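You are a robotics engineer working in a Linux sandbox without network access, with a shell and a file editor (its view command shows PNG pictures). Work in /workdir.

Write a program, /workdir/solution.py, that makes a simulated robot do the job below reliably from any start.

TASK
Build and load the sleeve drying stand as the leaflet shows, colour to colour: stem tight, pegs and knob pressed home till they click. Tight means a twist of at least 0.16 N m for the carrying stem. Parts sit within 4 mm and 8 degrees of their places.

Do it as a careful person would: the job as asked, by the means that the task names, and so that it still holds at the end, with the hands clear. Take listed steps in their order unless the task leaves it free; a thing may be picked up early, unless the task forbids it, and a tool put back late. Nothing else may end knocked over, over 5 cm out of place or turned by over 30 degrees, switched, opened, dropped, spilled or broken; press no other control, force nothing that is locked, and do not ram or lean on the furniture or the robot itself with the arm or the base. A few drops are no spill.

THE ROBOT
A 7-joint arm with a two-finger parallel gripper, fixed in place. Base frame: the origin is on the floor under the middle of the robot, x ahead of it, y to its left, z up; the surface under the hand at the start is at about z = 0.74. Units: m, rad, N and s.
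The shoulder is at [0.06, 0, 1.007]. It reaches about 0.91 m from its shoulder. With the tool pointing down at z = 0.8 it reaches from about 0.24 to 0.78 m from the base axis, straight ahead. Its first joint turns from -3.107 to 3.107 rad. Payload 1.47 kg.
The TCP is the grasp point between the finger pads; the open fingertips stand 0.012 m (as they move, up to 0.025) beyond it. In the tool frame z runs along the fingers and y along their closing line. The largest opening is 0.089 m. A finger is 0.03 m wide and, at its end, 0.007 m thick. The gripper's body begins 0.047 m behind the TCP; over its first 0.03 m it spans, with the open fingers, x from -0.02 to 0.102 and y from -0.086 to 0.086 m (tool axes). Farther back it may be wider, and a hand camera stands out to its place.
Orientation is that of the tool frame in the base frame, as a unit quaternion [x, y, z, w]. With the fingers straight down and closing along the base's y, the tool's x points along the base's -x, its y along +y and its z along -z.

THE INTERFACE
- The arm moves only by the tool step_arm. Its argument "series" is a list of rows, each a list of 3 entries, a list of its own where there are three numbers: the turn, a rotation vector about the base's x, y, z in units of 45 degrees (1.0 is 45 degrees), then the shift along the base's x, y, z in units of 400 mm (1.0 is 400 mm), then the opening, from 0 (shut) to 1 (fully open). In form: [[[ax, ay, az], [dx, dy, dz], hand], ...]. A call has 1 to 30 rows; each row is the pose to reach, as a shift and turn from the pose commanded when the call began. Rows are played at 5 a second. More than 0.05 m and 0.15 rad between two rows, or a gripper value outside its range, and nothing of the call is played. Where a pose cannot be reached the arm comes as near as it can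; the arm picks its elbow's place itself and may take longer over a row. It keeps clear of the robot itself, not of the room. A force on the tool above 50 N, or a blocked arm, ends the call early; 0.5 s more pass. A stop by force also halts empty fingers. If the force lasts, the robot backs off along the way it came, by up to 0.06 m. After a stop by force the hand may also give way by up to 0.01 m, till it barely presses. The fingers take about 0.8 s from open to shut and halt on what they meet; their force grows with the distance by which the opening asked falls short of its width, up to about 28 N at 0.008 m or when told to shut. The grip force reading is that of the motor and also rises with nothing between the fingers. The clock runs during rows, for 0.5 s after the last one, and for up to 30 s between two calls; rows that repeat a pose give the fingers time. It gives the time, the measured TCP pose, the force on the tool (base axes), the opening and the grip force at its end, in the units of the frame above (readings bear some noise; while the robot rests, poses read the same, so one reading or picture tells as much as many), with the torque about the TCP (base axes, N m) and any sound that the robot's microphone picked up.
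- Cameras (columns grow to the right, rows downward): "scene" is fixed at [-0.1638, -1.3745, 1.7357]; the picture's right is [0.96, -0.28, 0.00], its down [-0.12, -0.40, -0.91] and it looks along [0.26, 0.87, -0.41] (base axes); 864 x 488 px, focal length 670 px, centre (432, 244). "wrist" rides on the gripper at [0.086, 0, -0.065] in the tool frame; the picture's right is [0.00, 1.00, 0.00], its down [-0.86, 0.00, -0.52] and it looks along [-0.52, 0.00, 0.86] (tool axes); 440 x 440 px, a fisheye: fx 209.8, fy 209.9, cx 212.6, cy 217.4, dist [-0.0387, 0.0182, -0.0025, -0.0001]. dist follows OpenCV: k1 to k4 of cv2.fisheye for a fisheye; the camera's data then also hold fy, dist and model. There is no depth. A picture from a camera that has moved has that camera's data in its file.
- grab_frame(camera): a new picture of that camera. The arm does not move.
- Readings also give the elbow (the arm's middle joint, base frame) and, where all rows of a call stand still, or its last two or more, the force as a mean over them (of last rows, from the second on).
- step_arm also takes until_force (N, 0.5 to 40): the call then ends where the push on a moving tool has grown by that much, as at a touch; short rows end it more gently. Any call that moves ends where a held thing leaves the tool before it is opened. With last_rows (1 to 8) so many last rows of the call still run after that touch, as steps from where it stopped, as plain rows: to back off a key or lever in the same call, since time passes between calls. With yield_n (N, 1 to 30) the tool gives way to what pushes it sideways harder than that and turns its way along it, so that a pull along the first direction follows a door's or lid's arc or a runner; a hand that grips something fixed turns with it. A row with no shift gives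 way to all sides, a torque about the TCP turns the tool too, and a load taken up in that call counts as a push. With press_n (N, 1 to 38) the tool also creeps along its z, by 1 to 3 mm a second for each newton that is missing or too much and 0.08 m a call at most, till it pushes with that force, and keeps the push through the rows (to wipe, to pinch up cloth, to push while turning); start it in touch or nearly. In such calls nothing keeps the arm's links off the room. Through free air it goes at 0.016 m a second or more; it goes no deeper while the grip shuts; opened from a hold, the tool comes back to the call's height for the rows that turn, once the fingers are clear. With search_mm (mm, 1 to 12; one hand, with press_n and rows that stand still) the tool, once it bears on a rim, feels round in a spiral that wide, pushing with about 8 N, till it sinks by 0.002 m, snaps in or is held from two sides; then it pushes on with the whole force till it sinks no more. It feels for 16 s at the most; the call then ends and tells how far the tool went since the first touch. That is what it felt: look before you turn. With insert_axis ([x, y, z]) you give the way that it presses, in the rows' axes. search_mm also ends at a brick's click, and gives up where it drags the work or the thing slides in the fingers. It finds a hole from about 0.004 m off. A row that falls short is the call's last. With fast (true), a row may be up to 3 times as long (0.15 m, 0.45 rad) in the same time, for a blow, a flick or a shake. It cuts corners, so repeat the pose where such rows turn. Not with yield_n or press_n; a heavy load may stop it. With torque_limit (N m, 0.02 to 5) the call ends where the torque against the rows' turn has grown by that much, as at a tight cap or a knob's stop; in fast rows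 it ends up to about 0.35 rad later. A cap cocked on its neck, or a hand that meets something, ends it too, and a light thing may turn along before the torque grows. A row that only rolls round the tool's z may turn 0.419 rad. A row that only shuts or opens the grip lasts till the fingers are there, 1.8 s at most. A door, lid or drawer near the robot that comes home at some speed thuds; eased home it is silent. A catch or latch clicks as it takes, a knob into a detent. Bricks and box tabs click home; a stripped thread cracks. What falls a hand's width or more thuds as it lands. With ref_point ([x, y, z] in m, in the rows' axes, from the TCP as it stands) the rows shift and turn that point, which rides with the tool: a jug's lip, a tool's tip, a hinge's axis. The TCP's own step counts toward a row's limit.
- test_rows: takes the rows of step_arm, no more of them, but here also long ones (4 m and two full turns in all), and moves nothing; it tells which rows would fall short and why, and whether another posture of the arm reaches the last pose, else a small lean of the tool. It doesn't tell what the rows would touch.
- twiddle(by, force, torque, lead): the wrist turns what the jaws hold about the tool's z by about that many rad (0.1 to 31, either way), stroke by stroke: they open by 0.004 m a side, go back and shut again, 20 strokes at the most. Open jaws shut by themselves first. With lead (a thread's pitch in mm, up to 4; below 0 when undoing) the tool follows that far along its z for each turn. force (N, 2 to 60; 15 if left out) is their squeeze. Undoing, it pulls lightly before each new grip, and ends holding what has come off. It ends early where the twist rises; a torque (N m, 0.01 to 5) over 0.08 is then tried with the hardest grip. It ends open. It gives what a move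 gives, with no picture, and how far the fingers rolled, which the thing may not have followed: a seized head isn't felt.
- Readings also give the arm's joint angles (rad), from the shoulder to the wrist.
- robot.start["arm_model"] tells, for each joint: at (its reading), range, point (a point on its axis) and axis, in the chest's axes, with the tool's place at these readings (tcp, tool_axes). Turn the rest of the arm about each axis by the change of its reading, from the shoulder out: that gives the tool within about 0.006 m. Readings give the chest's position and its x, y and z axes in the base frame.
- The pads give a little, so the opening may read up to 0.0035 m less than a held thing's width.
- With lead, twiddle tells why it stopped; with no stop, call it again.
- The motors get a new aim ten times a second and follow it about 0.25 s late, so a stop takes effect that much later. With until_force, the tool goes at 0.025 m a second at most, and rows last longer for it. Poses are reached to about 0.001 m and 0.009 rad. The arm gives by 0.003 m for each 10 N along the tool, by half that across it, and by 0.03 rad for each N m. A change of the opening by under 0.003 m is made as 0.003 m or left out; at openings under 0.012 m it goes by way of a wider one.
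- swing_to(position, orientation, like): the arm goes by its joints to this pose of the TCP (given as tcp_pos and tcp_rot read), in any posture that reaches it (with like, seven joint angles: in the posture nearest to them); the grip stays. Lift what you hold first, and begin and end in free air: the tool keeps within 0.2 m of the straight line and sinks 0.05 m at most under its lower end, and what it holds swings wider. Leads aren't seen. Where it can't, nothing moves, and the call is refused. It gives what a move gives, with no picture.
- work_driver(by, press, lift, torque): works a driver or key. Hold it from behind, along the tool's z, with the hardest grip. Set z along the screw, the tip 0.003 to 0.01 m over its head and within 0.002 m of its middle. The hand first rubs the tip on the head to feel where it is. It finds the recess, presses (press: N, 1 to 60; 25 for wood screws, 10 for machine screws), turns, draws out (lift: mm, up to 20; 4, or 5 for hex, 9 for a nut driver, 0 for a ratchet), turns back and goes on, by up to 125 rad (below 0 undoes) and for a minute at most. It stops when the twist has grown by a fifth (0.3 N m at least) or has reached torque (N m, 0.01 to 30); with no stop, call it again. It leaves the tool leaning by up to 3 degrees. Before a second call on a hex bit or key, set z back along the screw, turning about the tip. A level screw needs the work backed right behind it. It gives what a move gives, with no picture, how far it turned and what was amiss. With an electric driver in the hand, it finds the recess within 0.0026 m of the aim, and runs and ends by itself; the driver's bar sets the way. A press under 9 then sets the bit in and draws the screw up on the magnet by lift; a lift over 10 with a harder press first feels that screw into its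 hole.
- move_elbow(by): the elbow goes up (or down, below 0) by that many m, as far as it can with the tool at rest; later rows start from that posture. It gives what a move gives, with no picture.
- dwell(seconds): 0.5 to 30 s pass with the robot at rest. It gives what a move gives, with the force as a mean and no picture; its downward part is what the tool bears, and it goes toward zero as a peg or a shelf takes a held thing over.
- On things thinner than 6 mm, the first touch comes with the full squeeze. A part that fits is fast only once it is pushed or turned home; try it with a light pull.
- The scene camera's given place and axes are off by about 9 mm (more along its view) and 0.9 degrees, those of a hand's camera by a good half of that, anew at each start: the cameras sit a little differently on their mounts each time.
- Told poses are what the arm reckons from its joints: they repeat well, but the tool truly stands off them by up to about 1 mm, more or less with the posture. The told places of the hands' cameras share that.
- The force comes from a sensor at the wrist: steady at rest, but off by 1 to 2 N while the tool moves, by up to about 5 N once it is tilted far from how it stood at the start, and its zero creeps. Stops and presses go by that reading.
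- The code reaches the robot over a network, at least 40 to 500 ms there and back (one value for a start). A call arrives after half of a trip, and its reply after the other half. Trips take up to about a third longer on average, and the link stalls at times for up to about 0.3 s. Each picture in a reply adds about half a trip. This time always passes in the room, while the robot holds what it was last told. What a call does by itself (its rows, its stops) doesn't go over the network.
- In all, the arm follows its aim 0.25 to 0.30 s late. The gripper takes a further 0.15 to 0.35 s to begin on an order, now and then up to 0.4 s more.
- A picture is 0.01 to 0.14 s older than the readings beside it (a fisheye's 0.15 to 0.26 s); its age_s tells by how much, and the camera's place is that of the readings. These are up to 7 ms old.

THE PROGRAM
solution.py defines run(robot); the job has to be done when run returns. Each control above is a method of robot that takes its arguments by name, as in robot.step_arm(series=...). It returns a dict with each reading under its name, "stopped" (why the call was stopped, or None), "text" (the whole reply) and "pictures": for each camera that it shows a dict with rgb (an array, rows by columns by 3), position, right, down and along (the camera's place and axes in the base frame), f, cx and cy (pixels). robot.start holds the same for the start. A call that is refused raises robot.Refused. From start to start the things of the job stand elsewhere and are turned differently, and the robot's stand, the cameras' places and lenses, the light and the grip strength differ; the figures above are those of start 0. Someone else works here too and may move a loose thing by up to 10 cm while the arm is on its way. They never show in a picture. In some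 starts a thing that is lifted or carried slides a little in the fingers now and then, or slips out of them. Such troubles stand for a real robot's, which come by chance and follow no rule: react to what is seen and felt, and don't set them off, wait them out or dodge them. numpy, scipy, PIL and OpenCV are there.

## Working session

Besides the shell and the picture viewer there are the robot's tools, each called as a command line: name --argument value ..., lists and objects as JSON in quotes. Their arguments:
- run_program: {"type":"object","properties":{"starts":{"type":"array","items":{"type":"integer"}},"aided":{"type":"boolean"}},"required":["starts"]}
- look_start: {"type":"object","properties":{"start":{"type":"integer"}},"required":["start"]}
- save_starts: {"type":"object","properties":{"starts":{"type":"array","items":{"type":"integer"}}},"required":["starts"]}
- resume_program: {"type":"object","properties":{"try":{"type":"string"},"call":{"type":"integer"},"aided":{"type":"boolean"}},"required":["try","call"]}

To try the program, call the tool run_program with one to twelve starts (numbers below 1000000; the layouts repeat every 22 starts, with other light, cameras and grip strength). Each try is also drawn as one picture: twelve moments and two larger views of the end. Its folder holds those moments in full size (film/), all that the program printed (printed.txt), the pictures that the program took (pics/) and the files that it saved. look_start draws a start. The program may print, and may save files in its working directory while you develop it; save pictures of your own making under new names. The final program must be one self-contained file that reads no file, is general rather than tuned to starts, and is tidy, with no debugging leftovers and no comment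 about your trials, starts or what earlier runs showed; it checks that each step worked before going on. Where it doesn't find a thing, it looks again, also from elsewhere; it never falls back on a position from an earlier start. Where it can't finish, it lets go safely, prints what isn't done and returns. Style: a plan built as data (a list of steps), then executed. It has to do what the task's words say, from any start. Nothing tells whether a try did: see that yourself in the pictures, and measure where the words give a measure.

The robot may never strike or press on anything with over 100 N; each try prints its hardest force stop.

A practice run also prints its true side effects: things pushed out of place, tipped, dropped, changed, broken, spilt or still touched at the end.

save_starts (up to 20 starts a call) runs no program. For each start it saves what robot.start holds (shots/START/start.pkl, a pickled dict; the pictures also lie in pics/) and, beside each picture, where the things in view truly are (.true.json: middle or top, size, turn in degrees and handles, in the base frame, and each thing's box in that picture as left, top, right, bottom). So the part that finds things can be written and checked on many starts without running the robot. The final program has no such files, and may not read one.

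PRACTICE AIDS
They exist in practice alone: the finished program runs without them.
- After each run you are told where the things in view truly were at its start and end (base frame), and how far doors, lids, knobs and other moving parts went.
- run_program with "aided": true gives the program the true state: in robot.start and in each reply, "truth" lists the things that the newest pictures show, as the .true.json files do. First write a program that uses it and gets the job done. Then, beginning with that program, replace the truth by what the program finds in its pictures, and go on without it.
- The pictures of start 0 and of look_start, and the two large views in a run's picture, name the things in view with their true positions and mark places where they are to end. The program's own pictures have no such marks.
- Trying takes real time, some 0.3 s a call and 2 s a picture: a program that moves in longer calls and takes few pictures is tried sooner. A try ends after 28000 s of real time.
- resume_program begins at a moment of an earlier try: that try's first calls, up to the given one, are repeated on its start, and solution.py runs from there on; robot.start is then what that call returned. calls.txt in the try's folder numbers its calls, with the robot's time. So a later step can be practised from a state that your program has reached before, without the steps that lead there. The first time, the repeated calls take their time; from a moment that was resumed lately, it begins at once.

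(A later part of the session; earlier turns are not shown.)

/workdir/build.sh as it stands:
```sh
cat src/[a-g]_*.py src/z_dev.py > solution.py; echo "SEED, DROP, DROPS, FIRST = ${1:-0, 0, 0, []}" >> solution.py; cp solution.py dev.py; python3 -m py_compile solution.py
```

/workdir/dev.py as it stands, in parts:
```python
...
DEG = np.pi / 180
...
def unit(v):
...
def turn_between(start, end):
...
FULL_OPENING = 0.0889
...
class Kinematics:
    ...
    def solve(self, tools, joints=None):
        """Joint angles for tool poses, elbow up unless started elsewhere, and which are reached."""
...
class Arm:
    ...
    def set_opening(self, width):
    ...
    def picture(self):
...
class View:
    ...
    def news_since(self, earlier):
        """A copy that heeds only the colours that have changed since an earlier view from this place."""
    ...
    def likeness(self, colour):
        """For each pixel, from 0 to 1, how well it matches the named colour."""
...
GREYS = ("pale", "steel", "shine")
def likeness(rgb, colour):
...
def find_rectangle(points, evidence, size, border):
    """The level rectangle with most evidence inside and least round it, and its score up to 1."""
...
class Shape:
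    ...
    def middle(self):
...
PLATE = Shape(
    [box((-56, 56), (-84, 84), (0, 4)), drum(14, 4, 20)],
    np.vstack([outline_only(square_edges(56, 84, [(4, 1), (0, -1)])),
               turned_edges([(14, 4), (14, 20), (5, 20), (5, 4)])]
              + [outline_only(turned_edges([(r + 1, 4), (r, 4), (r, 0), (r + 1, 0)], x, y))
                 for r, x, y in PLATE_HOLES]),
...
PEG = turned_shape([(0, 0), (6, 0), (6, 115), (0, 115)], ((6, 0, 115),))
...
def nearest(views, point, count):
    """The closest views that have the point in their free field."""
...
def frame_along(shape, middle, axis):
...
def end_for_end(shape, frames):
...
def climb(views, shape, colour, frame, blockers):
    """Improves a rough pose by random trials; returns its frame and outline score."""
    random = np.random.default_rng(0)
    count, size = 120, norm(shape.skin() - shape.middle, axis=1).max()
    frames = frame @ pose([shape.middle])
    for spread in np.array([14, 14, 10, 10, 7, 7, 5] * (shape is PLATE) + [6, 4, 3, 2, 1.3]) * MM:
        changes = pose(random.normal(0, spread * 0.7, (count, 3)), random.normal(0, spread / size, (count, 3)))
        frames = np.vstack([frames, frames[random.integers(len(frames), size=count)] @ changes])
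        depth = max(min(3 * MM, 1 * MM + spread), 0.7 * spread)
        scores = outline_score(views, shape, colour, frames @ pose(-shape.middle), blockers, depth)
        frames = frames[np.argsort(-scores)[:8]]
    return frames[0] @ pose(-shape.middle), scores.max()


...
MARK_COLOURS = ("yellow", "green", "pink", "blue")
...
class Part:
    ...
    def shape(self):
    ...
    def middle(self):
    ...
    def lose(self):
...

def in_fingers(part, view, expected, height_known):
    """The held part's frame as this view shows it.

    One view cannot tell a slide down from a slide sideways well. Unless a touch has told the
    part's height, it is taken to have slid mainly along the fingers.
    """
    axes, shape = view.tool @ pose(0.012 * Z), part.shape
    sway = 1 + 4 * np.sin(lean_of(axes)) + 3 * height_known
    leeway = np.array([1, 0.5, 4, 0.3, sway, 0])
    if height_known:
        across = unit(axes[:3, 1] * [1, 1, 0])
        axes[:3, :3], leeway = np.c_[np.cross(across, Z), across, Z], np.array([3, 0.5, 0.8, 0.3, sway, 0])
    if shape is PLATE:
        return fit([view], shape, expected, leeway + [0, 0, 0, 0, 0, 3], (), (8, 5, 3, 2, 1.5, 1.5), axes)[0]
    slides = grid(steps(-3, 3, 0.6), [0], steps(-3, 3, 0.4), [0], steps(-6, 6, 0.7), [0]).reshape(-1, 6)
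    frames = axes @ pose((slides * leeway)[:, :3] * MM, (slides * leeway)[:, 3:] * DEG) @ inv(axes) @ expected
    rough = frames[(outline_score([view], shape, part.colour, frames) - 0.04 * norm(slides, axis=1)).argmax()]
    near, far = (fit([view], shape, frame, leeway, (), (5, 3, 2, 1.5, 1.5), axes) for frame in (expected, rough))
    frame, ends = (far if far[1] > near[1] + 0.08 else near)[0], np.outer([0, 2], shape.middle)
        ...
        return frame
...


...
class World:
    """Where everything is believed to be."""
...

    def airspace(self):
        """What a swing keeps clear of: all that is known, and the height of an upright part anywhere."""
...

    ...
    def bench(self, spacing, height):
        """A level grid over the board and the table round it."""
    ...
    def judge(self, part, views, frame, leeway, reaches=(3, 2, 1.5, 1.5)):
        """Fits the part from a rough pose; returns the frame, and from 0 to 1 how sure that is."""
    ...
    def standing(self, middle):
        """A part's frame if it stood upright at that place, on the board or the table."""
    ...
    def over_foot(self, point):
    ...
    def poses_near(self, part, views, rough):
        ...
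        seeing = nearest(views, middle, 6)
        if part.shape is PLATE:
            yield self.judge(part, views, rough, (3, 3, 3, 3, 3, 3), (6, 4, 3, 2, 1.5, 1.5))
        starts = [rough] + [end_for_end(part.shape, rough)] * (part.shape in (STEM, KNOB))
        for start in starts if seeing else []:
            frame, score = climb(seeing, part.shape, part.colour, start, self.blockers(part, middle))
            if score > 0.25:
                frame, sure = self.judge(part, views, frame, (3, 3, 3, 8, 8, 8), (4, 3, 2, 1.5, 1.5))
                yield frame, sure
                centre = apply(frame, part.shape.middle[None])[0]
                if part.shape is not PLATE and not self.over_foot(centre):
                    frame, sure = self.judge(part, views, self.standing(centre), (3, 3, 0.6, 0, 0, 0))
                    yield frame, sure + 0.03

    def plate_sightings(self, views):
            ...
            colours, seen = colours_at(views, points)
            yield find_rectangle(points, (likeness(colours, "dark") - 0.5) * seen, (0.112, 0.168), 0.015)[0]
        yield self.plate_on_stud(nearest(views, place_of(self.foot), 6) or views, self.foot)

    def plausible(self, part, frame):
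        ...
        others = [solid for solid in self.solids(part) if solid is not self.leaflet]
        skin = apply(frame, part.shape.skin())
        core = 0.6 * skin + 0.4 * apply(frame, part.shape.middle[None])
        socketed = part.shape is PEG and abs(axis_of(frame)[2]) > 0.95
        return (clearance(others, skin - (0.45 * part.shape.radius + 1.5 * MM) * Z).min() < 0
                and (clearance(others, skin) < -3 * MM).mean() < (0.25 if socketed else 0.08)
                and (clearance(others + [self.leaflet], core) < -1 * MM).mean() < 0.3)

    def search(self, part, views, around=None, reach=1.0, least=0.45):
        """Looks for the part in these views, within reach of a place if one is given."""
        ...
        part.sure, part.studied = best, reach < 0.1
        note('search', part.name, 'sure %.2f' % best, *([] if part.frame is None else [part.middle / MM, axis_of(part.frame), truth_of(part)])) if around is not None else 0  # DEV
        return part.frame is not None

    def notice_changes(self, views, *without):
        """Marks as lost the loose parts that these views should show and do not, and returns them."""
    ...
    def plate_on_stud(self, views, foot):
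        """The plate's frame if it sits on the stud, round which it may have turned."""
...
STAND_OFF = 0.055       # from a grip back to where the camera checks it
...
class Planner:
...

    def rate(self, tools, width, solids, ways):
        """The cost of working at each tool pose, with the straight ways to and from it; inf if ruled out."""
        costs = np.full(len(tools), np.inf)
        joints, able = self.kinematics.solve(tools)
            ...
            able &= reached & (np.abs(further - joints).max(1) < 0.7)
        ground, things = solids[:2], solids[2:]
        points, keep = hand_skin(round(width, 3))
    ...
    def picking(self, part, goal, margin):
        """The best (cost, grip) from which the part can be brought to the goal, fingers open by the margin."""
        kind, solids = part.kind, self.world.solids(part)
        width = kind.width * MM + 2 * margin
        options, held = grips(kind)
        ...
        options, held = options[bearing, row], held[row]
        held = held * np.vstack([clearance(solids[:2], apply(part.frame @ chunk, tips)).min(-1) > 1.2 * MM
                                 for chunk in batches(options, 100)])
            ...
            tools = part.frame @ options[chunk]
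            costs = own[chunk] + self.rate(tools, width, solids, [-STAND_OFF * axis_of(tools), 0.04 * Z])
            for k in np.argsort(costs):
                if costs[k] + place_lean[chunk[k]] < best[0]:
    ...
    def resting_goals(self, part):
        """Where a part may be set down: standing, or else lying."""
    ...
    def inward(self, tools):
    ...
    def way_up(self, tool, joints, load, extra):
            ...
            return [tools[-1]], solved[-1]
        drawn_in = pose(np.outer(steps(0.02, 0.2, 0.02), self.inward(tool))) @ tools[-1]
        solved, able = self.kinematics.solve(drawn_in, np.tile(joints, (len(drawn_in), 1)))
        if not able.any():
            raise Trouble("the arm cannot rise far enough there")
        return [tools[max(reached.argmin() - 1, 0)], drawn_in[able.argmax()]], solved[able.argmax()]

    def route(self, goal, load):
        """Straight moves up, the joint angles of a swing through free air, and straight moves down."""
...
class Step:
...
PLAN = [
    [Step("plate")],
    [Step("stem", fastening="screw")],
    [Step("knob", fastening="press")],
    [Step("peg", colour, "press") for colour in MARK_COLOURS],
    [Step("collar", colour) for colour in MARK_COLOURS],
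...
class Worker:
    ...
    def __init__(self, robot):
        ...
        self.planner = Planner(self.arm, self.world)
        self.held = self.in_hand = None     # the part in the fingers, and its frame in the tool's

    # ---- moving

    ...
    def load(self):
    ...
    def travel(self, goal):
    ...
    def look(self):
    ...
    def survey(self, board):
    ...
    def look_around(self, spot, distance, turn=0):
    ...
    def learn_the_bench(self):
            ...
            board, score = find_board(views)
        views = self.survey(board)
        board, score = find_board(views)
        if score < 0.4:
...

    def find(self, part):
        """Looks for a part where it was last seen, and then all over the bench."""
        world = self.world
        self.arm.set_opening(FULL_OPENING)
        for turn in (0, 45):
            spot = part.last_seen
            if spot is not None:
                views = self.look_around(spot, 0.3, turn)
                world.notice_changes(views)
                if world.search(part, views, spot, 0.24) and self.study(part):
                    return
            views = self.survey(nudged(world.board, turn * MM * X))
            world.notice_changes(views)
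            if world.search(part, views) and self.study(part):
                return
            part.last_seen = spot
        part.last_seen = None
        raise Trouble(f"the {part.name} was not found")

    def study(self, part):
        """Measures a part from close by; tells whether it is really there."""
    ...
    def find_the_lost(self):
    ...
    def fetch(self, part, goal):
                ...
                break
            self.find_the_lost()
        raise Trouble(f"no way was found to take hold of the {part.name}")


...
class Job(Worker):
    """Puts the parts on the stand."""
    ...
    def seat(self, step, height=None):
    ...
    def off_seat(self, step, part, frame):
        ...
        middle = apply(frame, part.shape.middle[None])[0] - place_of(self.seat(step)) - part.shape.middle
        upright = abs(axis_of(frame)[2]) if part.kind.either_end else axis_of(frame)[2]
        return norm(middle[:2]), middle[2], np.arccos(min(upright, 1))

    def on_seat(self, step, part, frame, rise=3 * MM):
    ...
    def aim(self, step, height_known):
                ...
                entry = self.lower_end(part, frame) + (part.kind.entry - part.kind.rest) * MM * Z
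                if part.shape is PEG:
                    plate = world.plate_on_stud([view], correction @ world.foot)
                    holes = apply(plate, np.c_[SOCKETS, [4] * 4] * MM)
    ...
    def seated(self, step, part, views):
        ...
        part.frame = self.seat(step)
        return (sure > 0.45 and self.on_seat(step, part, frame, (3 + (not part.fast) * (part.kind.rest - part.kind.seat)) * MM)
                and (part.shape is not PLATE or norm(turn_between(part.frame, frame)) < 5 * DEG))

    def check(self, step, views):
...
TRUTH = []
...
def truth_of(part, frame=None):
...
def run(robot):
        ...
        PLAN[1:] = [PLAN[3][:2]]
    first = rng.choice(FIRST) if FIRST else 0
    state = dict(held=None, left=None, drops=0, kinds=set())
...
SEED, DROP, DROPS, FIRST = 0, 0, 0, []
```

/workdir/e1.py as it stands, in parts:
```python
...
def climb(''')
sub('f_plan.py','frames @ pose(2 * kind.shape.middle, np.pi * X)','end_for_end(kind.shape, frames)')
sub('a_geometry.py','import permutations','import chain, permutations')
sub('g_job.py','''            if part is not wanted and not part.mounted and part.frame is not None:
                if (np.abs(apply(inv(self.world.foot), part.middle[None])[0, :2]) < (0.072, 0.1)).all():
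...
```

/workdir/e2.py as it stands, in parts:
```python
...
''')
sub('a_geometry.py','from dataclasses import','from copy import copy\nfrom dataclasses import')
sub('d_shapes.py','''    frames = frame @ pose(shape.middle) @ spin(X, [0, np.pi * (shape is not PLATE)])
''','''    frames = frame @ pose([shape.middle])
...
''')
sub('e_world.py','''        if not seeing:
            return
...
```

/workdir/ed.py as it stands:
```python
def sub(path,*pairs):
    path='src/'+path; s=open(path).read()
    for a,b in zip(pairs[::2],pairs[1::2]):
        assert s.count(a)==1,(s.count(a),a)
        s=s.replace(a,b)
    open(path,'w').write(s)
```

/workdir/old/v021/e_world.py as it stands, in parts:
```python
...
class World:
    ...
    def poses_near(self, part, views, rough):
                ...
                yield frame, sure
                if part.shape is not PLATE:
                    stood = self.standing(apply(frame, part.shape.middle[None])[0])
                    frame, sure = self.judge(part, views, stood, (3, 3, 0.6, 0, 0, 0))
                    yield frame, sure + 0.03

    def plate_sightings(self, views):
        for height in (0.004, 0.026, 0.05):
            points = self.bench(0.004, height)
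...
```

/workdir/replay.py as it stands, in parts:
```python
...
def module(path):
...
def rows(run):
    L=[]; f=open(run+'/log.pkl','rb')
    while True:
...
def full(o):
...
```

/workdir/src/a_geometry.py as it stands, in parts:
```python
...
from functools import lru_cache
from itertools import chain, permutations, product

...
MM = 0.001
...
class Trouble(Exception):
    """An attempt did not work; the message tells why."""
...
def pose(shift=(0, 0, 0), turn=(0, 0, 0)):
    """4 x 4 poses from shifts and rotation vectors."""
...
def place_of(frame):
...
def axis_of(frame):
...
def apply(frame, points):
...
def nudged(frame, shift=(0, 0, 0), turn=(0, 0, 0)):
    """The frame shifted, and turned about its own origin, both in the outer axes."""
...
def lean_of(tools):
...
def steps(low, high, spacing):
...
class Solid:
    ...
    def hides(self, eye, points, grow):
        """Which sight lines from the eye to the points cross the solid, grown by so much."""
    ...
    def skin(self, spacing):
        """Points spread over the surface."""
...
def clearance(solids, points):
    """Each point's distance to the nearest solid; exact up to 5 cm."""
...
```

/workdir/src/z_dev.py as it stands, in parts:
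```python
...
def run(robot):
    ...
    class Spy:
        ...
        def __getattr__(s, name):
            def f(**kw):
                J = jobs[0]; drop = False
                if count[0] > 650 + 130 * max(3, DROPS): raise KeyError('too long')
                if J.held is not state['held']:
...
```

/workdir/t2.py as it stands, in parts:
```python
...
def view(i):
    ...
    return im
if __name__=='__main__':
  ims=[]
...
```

```bash
cd /workdir; cat > e3.py <<'E'
from ed import sub
sub('e_world.py','''                if part.shape is not PLATE and not self.over_foot(centre):
                    frame, sure = self.judge(part, views, self.standing(centre), (3, 3, 0.6, 0, 0, 0))
                    yield frame, sure + 0.03
''','''                if part.shape is not PLATE:
                    stood, tilt = self.standing(centre), 0
                    if self.over_foot(centre):
                        stood, tilt = pose(np.r_[centre[:2], place_of(self.foot)[2] + part.kind.rest * MM]), 3
                    frame, sure = self.judge(part, views, stood, (3, 3, 0.6, tilt, tilt, 0))
                    yield frame, sure + 0.03
''')
sub('e_world.py','''        if part.shape is PLATE:
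            yield self.judge(part, views, rough, (3, 3, 3, 3, 3, 3), (6, 4, 3, 2, 1.5, 1.5))
''','''        if part.shape is PLATE:
            yield self.judge(part, views, rough, (3, 3, 3, 3, 3, 3), (6, 4, 3, 2, 1.5, 1.5))
            if self.over_foot(middle):
                frame = self.plate_on_stud(seeing or views, self.foot)
                yield frame, self.judge(part, views, frame, (1, 1, 2, 1, 1, 1))[1] + 0.03
''')
sub('e_world.py','''            yield find_rectangle(points, (likeness(colours, "dark") - 0.5) * seen, (0.112, 0.168), 0.015)[0]
        yield self.plate_on_stud(nearest(views, place_of(self.foot), 6) or views, self.foot)
''','''            yield find_rectangle(points, (likeness(colours, "dark") - 0.5) * seen, (0.112, 0.168), 0.015)[0]
''')
sub('e_world.py','''        skin = apply(frame, part.shape.skin())
        core = 0.6 * skin + 0.4 * apply(frame, part.shape.middle[None])
        socketed = part.shape is PEG and abs(axis_of(frame)[2]) > 0.95
        return (clearance(others, skin - (0.45 * part.shape.radius + 1.5 * MM) * Z).min() < 0
                and (clearance(others, skin) < -3 * MM).mean() < (0.25 if socketed else 0.08)
                and (clearance(others + [self.leaflet], core) < -1 * MM).mean() < 0.3)
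''','''        skin, middle = apply(frame, part.shape.skin()), apply(frame, part.shape.middle[None])[0]
        gaps, upright = clearance(others, skin), uprightness(part.kind, frame)
        borne = clearance(others, skin - (0.45 * part.shape.radius + 1.5 * MM) * Z).min() < 0
        steady = upright > 0.97 or abs(upright) < 0.35 or gaps[skin[:, 2] > middle[2]].min() < 5 * MM
        sunk = (gaps < -3 * MM).mean() > (0.25 if part.shape is PEG and upright > 0.95 else 0.08)
        within = (clearance(others + [self.leaflet], 0.6 * skin + 0.4 * middle) < -1 * MM).mean() > 0.3
        return borne and (steady or part.colour not in GREYS) and not sunk and not within
''')
sub('e_world.py','''def in_fingers(''','''def uprightness(kind, frame):
    """The cosine of a part's tilt."""
    return min(abs(axis_of(frame)[2]) if kind.either_end else axis_of(frame)[2], 1)


def in_fingers(''')
sub('g_job.py','''        upright = abs(axis_of(frame)[2]) if part.kind.either_end else axis_of(frame)[2]
        return norm(middle[:2]), middle[2], np.arccos(min(upright, 1))
''','''        return norm(middle[:2]), middle[2], np.arccos(uprightness(part.kind, frame))
''')
sub('d_shapes.py','''        changes = pose(random.normal(0, spread * 0.7, (count, 3)), random.normal(0, spread / size, (count, 3)))
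''','''        shifts, turns = random.normal(0, spread, (2, count, 3))
        changes = pose(shifts * [0.7, 0.7, max(0.7, 0.2 * shape.middle[2] / shape.radius)], turns / size)
''')
sub('g_job.py','''        self.held = self.in_hand = None     # the part in the fingers, and its frame in the tool's
''','''        self.held = self.in_hand = None     # the part in the fingers, and its frame in the tool's
        self.first_views = []
''')
sub('g_job.py','''        views = self.survey(board)
        board, score''','''        views = self.first_views = self.survey(board)
        board, score''')
sub('g_job.py','''    def find(self, part):
        """Looks for a part where it was last seen, and then all over the bench."""
        world = self.world
        self.arm.set_opening(FULL_OPENING)
        for turn in (0, 45):
            spot = part.last_seen
            if spot is not None:
                views = self.look_around(spot, 0.3, turn)
                world.notice_changes(views)
                if world.search(part, views, spot, 0.24) and self.study(part):
                    return
            views = self.survey(nudged(world.board, turn * MM * X))
            world.notice_changes(views)
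            if world.search(part, views) and self.study(part):
                return
            part.last_seen = spot
        part.last_seen = None
        raise Trouble(f"the {part.name} was not found")
''','''    def look_for_news(self):
        """Takes the first survey again; returns views that heed only what has changed since."""
        views, news = [], []
        for earlier in self.first_views:
            if self.planner.gaps(earlier.tool, FULL_OPENING, self.world.airspace()) > 0.02:
                self.travel(earlier.tool)
                views.append(self.look())
                news.append(views[-1].news_since(earlier))
        self.world.notice_changes(views)
        return news

    def find(self, part):
        """Looks for a part where it was last seen, and then all over the bench."""
        world, spot = self.world, part.last_seen
        self.arm.set_opening(FULL_OPENING)
        for turn in (0, 45):
            if spot is not None:
                views = self.look_around(spot, 0.3, turn)
                world.notice_changes(views)
                least = 0.7 if part.colour in GREYS and not turn else 0.45
                if world.search(part, views, spot, 0.24, least) and self.study(part):
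                    return
            if turn or spot is None:
                views = self.survey(nudged(world.board, (turn - 20) * MM * X))
                world.notice_changes(views)
            else:
                views = self.look_for_news()
            if world.search(part, views) and self.study(part):
                return
        part.last_seen = None
        raise Trouble(f"the {part.name} was not found")
''')
# planner: what lies beneath a part is ground for the fingertips
sub('f_plan.py','''    def rate(self, tools, width, solids, ways):
        """The cost of working at each tool pose, with the straight ways to and from it; inf if ruled out."""
''','''    def rate(self, tools, width, solids, ways, floors=2):
        """The cost of working at each tool pose, with the straight ways to and from it; inf if ruled out.

        The first so many solids are floors, which the fingertips may come close to.
        """
''')
sub('f_plan.py','ground, things = solids[:2], solids[2:]','ground, things = solids[:floors], solids[floors:]')
sub('f_plan.py','''        kind, solids = part.kind, self.world.solids(part)
        width''','''        kind, (floors, things) = part.kind, self.world.floors_under(part)
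        width''')
sub('f_plan.py','clearance(solids[:2], apply(part.frame @ chunk, tips))','clearance(floors, apply(part.frame @ chunk, tips))')
sub('f_plan.py','''            costs = own[chunk] + self.rate(tools, width, solids, [-STAND_OFF * axis_of(tools), 0.04 * Z])
''','''            ways = [-STAND_OFF * axis_of(tools), 0.04 * Z]
            costs = own[chunk] + self.rate(tools, width, floors + things, ways, len(floors))
''')
sub('e_world.py','''    def airspace(self):''','''    def floors_under(self, part):
        """The table, the board and any slab beneath the part; and all other solids."""
        solids = self.solids(part)
        floor = [k < 2 or (not solid.round and solid is not self.leaflet and solid.hides(part.middle, part.middle - Z, 0))
                 for k, solid in enumerate(solids)]
        return list(compress(solids, floor)), list(compress(solids, np.logical_not(floor)))

    def airspace(self):''')
sub('a_geometry.py','import chain, permutations','import chain, compress, permutations')
sub('f_plan.py','''        drawn_in = pose(np.outer(steps(0.02, 0.2, 0.02), self.inward(tool))) @ tools[-1]
        solved, able = self.kinematics.solve(drawn_in, np.tile(joints, (len(drawn_in), 1)))
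        if not able.any():
            raise Trouble("the arm cannot rise far enough there")
        return [tools[max(reached.argmin() - 1, 0)], drawn_in[able.argmax()]], solved[able.argmax()]
''','''        drawn = pose(np.outer(np.outer(steps(0.02, 0.2, 0.02), [1, -1]), self.inward(tool))) @ tools[-1]
        solved, able = self.kinematics.solve(drawn, np.tile(joints, (len(drawn), 1)))
        able &= self.gaps(drawn, self.arm.width, self.world.airspace(), load) > 0.012
        if not able.any():
            raise Trouble("the arm cannot rise far enough there")
        return [tools[max(reached.argmin() - 1, 0)], drawn[able.argmax()]], solved[able.argmax()]
''')
E
python3 e3.py; sh build.sh; cat t_plan.py | head -40
cat > t_pick.py <<'E'
import sys,time,numpy as np,pickle
from replay import module,full; from case import *
M=module('dev.py'); M.note=lambda *a:None
def job_for(c):
    d,W,part,views=load(M,c); run='runs/'+c.split('/')[-1].split('_')[0].replace('s','_start')
    class R: start=full(pickle.load(open(run+'/log.pkl','rb'))[2])
    J=M.Job(R()); J.world=J.planner.world=W; return d,J,W,part,views
def plan(J,part,step):
    P=J.planner; out=[]
    goals=[('direct',J.goal(step))]+[('rest',g) for g in P.resting_goals(part)]
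    for name,goal in goals:
        for m in (0.006,0.0035):
            cost,grip=P.picking(part,goal,m)
            if np.isfinite(cost):
                tool=part.frame@grip
                try: P.route(tool@M.pose(-M.STAND_OFF*M.Z),()); r='route ok'
                except M.Trouble as t: r=str(t)
                return name,'cost %.1f leans %d %d'%(cost,M.lean_of(tool)/M.DEG,M.lean_of(grip)/M.DEG),r,tool
    return 'none','','',None
if __name__=='__main__':
  for c in sys.argv[1:]:
    d,J,W,part,views=job_for(c); W.search(part,views,d['around'],d['reach']); t0=time.process_time()
    r=plan(J,part,M.Step(part.kind.name,None if part.shape in (M.STEM,M.KNOB,M.PLATE) else part.colour if part.colour in M.MARK_COLOURS else 'blue'))
    print(c,(part.middle*1e3).round(),r[:3],None if r[3] is None else M.axis_of(r[3]).round(2),'%.0fs'%(time.process_time()-t0))
E
python3 t_pick.py cases/021s8_02* cases/021s0_04* cases/021s11_03* cases/021s13_05* cases/021s2_03*
```

```text
import dev as M,time,sys,pickle
from dev import *
from data import *
for r in RUNS:
    s=r.split('start')[1]
    if sys.argv[1:] and s not in sys.argv[1:]: continue
    st=pickle.load(open(r+'/log.pkl','rb'))[0][2]
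    class R: start=st; Refused=Exception
    J=Job(R); W=J.world=J.planner.world=pickle.load(open('v/world_%s.pkl'%s,'rb')); W.note_holders(); out=[]; t0=time.time()
    M.note=lambda *a:None
    for step in sum(PLAN,[]):
        p=J.part_for(step); t=time.time(); g=J.goal(step)
        for m in (6,3.5):
            c,grip=J.planner.picking(p,g,m*MM)
            if grip is not None and np.isfinite(c): break
        if not np.isfinite(c): out.append(p.name+' NONE')
        else:
            c2,f,gap=J.planner.placing(p,grip,g); txt=''
            fr=p.frame; p.frame=None
            try:
                class A: tool=fr@grip; joints=J.arm.kinematics.solve((fr@grip)[None])[0][0]; width=p.kind.width*MM; kinematics=J.arm.kinematics
                up,j,down=Planner(A,W).route(nudged(f,g.approach*Z)@grip,apply(inv(grip),p.shape.skin(0.009)))
                if len(up)>1 or len(down)>2: txt='*'
            except Trouble as e: txt=str(e)
            out.append('%s%s %.1f'%(p.name[0],p.kind.name[0],c)+(' L%.0f/%.0f'%(lean_of(fr@grip)/DEG,lean_of(f@grip)/DEG) if c>1 else '')+(' m' if m<6 else '')+(' g%.0f'%(gap/MM) if gap else '')+txt+(' %.0fs'%(time.time()-t) if time.time()-t>4 else ''))
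        p.frame=J.seat(step); p.mounted=True
    print(s,', '.join(out),'%.0fs'%(time.time()-t0),flush=True)
cases/021s8_02_peg_near.pkl [452. 134. 769.] ('direct', 'cost 5.6 leans 46 60', 'route ok') [ 0.54  0.49 -0.69] 3s
cases/021s0_04_peg_near.pkl [593. 152. 782.] ('direct', 'cost 5.9 leans 34 60', 'route ok') [ 0.56  0.05 -0.83] 1s
cases/021s11_03_stem_mid.pkl [611. 145. 791.] ('direct', 'cost 4.7 leans 19 75', 'route ok') [-0.21  0.25 -0.94] 0s
cases/021s13_05_stem_mid.pkl [315. -10. 762.] ('none', '', '') None 5s
cases/021s2_03_stem_mid.pkl [ 667. -112.  762.] ('direct', 'cost 4.4 leans 11 75', 'route ok') [-0.21  0.01 -0.98] 1s
```

```bash
cd /workdir; cat > e4.py <<'E'
from ed import sub
sub('g_job.py','''                if part.shape is PEG:
                    plate =''','''                if part.shape is PEG and unit(view.eye - entry)[2] > 0.65:
                    plate =''')
sub('g_job.py','''            self.find_the_lost()
        raise Trouble(f"no way was found''','''            self.find_the_lost()
        part.lose()
        raise Trouble(f"no way was found''')
sub('g_job.py','''        return (sure > 0.45 and self.on_seat(step, part, frame, (3 + (not part.fast) * (part.kind.rest - part.kind.seat)) * MM)
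                and (part.shape is not PLATE or norm(turn_between(part.frame, frame)) < 5 * DEG))
''','''        if part.shape is PLATE:     # its dark underside hardly shows, so it seems to sit high
            return sure > 0.4 and self.on_seat(step, part, frame, 7 * MM) and norm(turn_between(part.frame, frame)) < 4 * DEG
        return sure > 0.45 and self.on_seat(step, part, frame, (3 + (not part.fast) * (part.kind.rest - part.kind.seat)) * MM)
''')
sub('z_dev.py','''    first = rng''','''    search = World.search; ncase = [0]
    def spy(s, part, views, around=None, reach=1.0, *a, **k):
        if TRUTH and len(s.fixtures) > 13 and (around is not None or part.last_seen is not None):
            c = [t for t in TRUTH if part.kind.name in t['name'] and (part.colour not in MARK_COLOURS or part.colour in t['name'])]
            sol = lambda L: [(x.frame, x.half, x.round) for x in L]
            d = dict(part=s.parts.index(part), around=around, reach=reach, truth=c, board=s.board, foot=s.foot, fixtures=sol(s.fixtures), clutter=sol(s.clutter), sockets=s.sockets,
                     parts=[(p.frame, p.mounted, p.last_seen) for p in s.parts], lens=(views[0].lens.errors, views[0].lens.balance), heed=[np.uint8(v.heed * 255) if np.ndim(v.heed) else 1 for v in views],
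                     views=[(dict(v.picture, rgb=cv2.imencode('.png', v.picture['rgb'])[1]), v.tool) for v in views])
            pickle.dump(d, open('case_%04d_%s_%s.pkl' % (count[0], part.kind.name, 'near' if reach < 0.1 else 'mid' if reach < 0.5 else 'all'), 'wb'))
        return search(s, part, views, around, reach, *a, **k)
    World.search = spy
    if 100 <= SEED < 200: PLAN[SEED % 10:] = []
    first = rng''')
sub('e_world.py',"truth_of(part)])) if around is not None else 0","truth_of(part)])) if len(self.fixtures) > 13 else 0")
E
python3 e4.py; sh build.sh
cat > t_rand.py <<'E'
import sys
from t_pick import *
from dev import *
import dev; M.note=lambda *a:None
rng=np.random.default_rng(int(sys.argv[3])); kind=sys.argv[2]; where=sys.argv[4]
d,J,W,_,views=job_for(sys.argv[1]); del views
steps_=sum(M.PLAN,[]); base=[(p.frame) for p in W.parts]; n=0
while n<int(sys.argv[5]):
    for p,f in zip(W.parts,base): p.frame,p.mounted=f,False
    idx=[i for i,s in enumerate(steps_) if s.kind==kind]; i=rng.choice(idx); pegs=[p for p in W.parts if p.shape is M.PEG]
    for s in steps_[:i+1]:
        p=pegs.pop() if s.kind=='peg' else [p for p in W.parts if p.kind.name==s.kind and (p.colour==s.socket or p.colour not in M.MARK_COLOURS)][0]
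        p.frame,p.mounted=J.seat(s),True
    p.mounted=False; sh=p.shape; a=rng.uniform(0,6.283); ax=np.array([np.cos(a),np.sin(a),0]); r=sh.radius
    if where=='plate': xy=M.apply(W.foot,np.array([[rng.uniform(-.052,.052),rng.uniform(-.08,.08),0.026+0.01*(kind=='sleeve')*(rng.random()<.5)]]))[0]
    elif where=='near':
        xy=M.apply(W.foot,np.array([[rng.uniform(-.13,.13),rng.uniform(-.16,.16),0]]))[0]
    else: xy=M.apply(W.board,np.array([[rng.uniform(-.16,.16),rng.uniform(-.39,.39),0]]))[0]
    if kind=='collar' or (kind=='knob'):
        p.frame=M.pose(xy)
        if kind=='knob' and where!='plate': p.frame=M.end_for_end(sh,p.frame)
    else: p.frame=M.frame_along(sh,xy+(0.011 if kind=='stem' else r)*M.Z,ax+0.06*M.Z*(kind=='stem'))
    if M.clearance(W.solids(p),M.apply(p.frame,sh.skin())).min()<-0.0012: continue
    n+=1; res=plan(J,p,s)
    print(kind,where,s.socket,(M.apply(inv(W.foot),p.middle[None])[0]*1e3).round().astype(int).tolist(),'yaw %d'%((a/M.DEG)%180),*res[:3],flush=True)
E
export OMP_NUM_THREADS=1
( (python3 t_rand.py cases/021s0_01_peg_mid.pkl peg 1 plate 14; python3 t_rand.py cases/021s0_01_peg_mid.pkl collar 1 plate 12;  python3 t_rand.py cases/021s0_01_peg_mid.pkl knob 1 plate 6) > v/c1.txt 2>&1 & (python3 t_rand.py cases/021s8_01_peg_mid.pkl sleeve 2 plate 10;  python3 t_rand.py cases/021s8_01_peg_mid.pkl peg 2 near 12; python3 t_rand.py cases/021s8_01_peg_mid.pkl knob 2 board 5) > v/c2.txt 2>&1; wait); cat v/c1.txt v/c2.txt | sed 's/route ok//; s/, /,/g'
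```

```text
peg plate green [-37,72,32] yaw 162 direct cost 4.2 leans 45 134 
peg plate yellow [-5,-59,32] yaw 109 direct cost 4.7 leans 35 119 
peg plate yellow [48,36,32] yaw 173 direct cost 5.2 leans 16 75 
peg plate blue [49,3,32] yaw 57 rest cost 5.6 leans 35 104 
peg plate green [-4,-70,32] yaw 10 direct cost 5.1 leans 18 75 
peg plate yellow [-23,-79,32] yaw 169 direct cost 4.7 leans 30 60 
peg plate green [-23,-46,32] yaw 120 direct cost 5.5 leans 32 60 
peg plate pink [48,-56,32] yaw 109 direct cost 6.2 leans 42 75 
peg plate green [9,-76,32] yaw 152 direct cost 5.7 leans 15 104 
peg plate green [-30,53,32] yaw 96 direct cost 4.4 leans 30 119 
peg plate yellow [-35,-20,32] yaw 117 direct cost 5.5 leans 23 104 
peg plate yellow [-11,-79,32] yaw 64 direct cost 4.3 leans 45 134 
peg plate yellow [-7,59,32] yaw 55 direct cost 4.7 leans 35 119 
peg plate blue [-25,-68,32] yaw 87 direct cost 4.3 leans 30 119 
collar plate pink [34,-15,31] yaw 152 none  
collar plate yellow [-5,-59,31] yaw 109 none  
collar plate yellow [48,36,31] yaw 173 direct cost 5.7 leans 15 15 
collar plate blue [49,3,31] yaw 57 direct cost 6.1 leans 15 15 
collar plate green [29,18,31] yaw 44 none  
collar plate green [-4,-70,31] yaw 10 none  
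collar plate yellow [10,-38,31] yaw 126 none  
collar plate yellow [-23,-79,31] yaw 169 direct cost 3.6 leans 15 15 
collar plate green [9,-76,31] yaw 152 direct cost 4.9 leans 15 15 
collar plate yellow [-35,-20,31] yaw 117 none  
collar plate yellow [-11,-79,31] yaw 64 direct cost 4.7 leans 30 30 
collar plate pink [-41,21,31] yaw 151 none  
knob plate None [47,-57,42] yaw 4 direct cost 0.7 leans 0 0 
knob plate None [-8,52,42] yaw 112 direct cost 2.4 leans 15 15 
knob plate None [-49,41,42] yaw 17 direct cost 1.8 leans 15 15 
knob plate None [30,-31,42] yaw 118 direct cost 3.7 leans 30 30 
knob plate None [-10,-47,42] yaw 48 direct cost 2.9 leans 15 15 
knob plate None [49,3,42] yaw 57 direct cost 3.0 leans 15 15 
sleeve plate green [-32,-4,56] yaw 127 direct cost 5.7 leans 64 45 
sleeve plate yellow [-47,4,56] yaw 124 direct cost 5.8 leans 66 134 
sleeve plate green [39,-14,46] yaw 38 direct cost 10.5 leans 36 90 
sleeve plate green [32,-29,56] yaw 34 direct cost 6.9 leans 40 89 
sleeve plate green [-30,12,56] yaw 54 direct cost 6.5 leans 59 119 
sleeve plate yellow [51,19,56] yaw 68 none  
sleeve plate yellow [44,-11,56] yaw 47 direct cost 7.7 leans 42 89 
sleeve plate yellow [-34,-25,56] yaw 137 direct cost 5.3 leans 61 45 
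sleeve plate yellow [-13,37,56] yaw 59 none  
sleeve plate green [2,-62,56] yaw 70 direct cost 6.3 leans 60 60 
peg near blue [122,59,6] yaw 47 rest cost 0.2 leans 2 90 
peg near pink [-78,123,6] yaw 37 direct cost 6.0 leans 7 90 
peg near green [24,116,6] yaw 5 none  
peg near pink [2,149,6] yaw 42 direct cost 5.0 leans 2 90 
peg near yellow [111,91,6] yaw 106 direct cost 7.1 leans 1 89 
peg near yellow [-127,105,6] yaw 106 direct cost 7.1 leans 1 89 
peg near yellow [-115,154,6] yaw 39 direct cost 8.5 leans 15 104 
peg near green [-117,-35,6] yaw 114 direct cost 6.6 leans 30 60 
peg near green [6,-158,6] yaw 131 rest cost 3.8 leans 15 104 
peg near yellow [-56,131,6] yaw 40 direct cost 11.1 leans 15 104 
peg near yellow [105,117,6] yaw 60 direct cost 7.1 leans 0 90 
peg near green [-116,153,6] yaw 105 direct cost 5.5 leans 15 104 
knob board None [3,178,15] yaw 33 rest cost 5.4 leans 30 149 
knob board None [-174,-175,15] yaw 67 rest cost 5.7 leans 30 149 
knob board None [121,142,15] yaw 47 rest cost 4.8 leans 60 119 
knob board None [97,214,15] yaw 3 rest cost 4.8 leans 60 119 
knob board None [105,-24,15] yaw 114 none  
```

```bash
cd /workdir; sed -i 's/if count\[0\] > 650 + 130 \* max(3, DROPS)/if count[0] > 600 + 130 * max(3, DROPS)/' src/z_dev.py; sh build.sh "103, 0.6, 4, [1]"
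```

```text
(no output)
```

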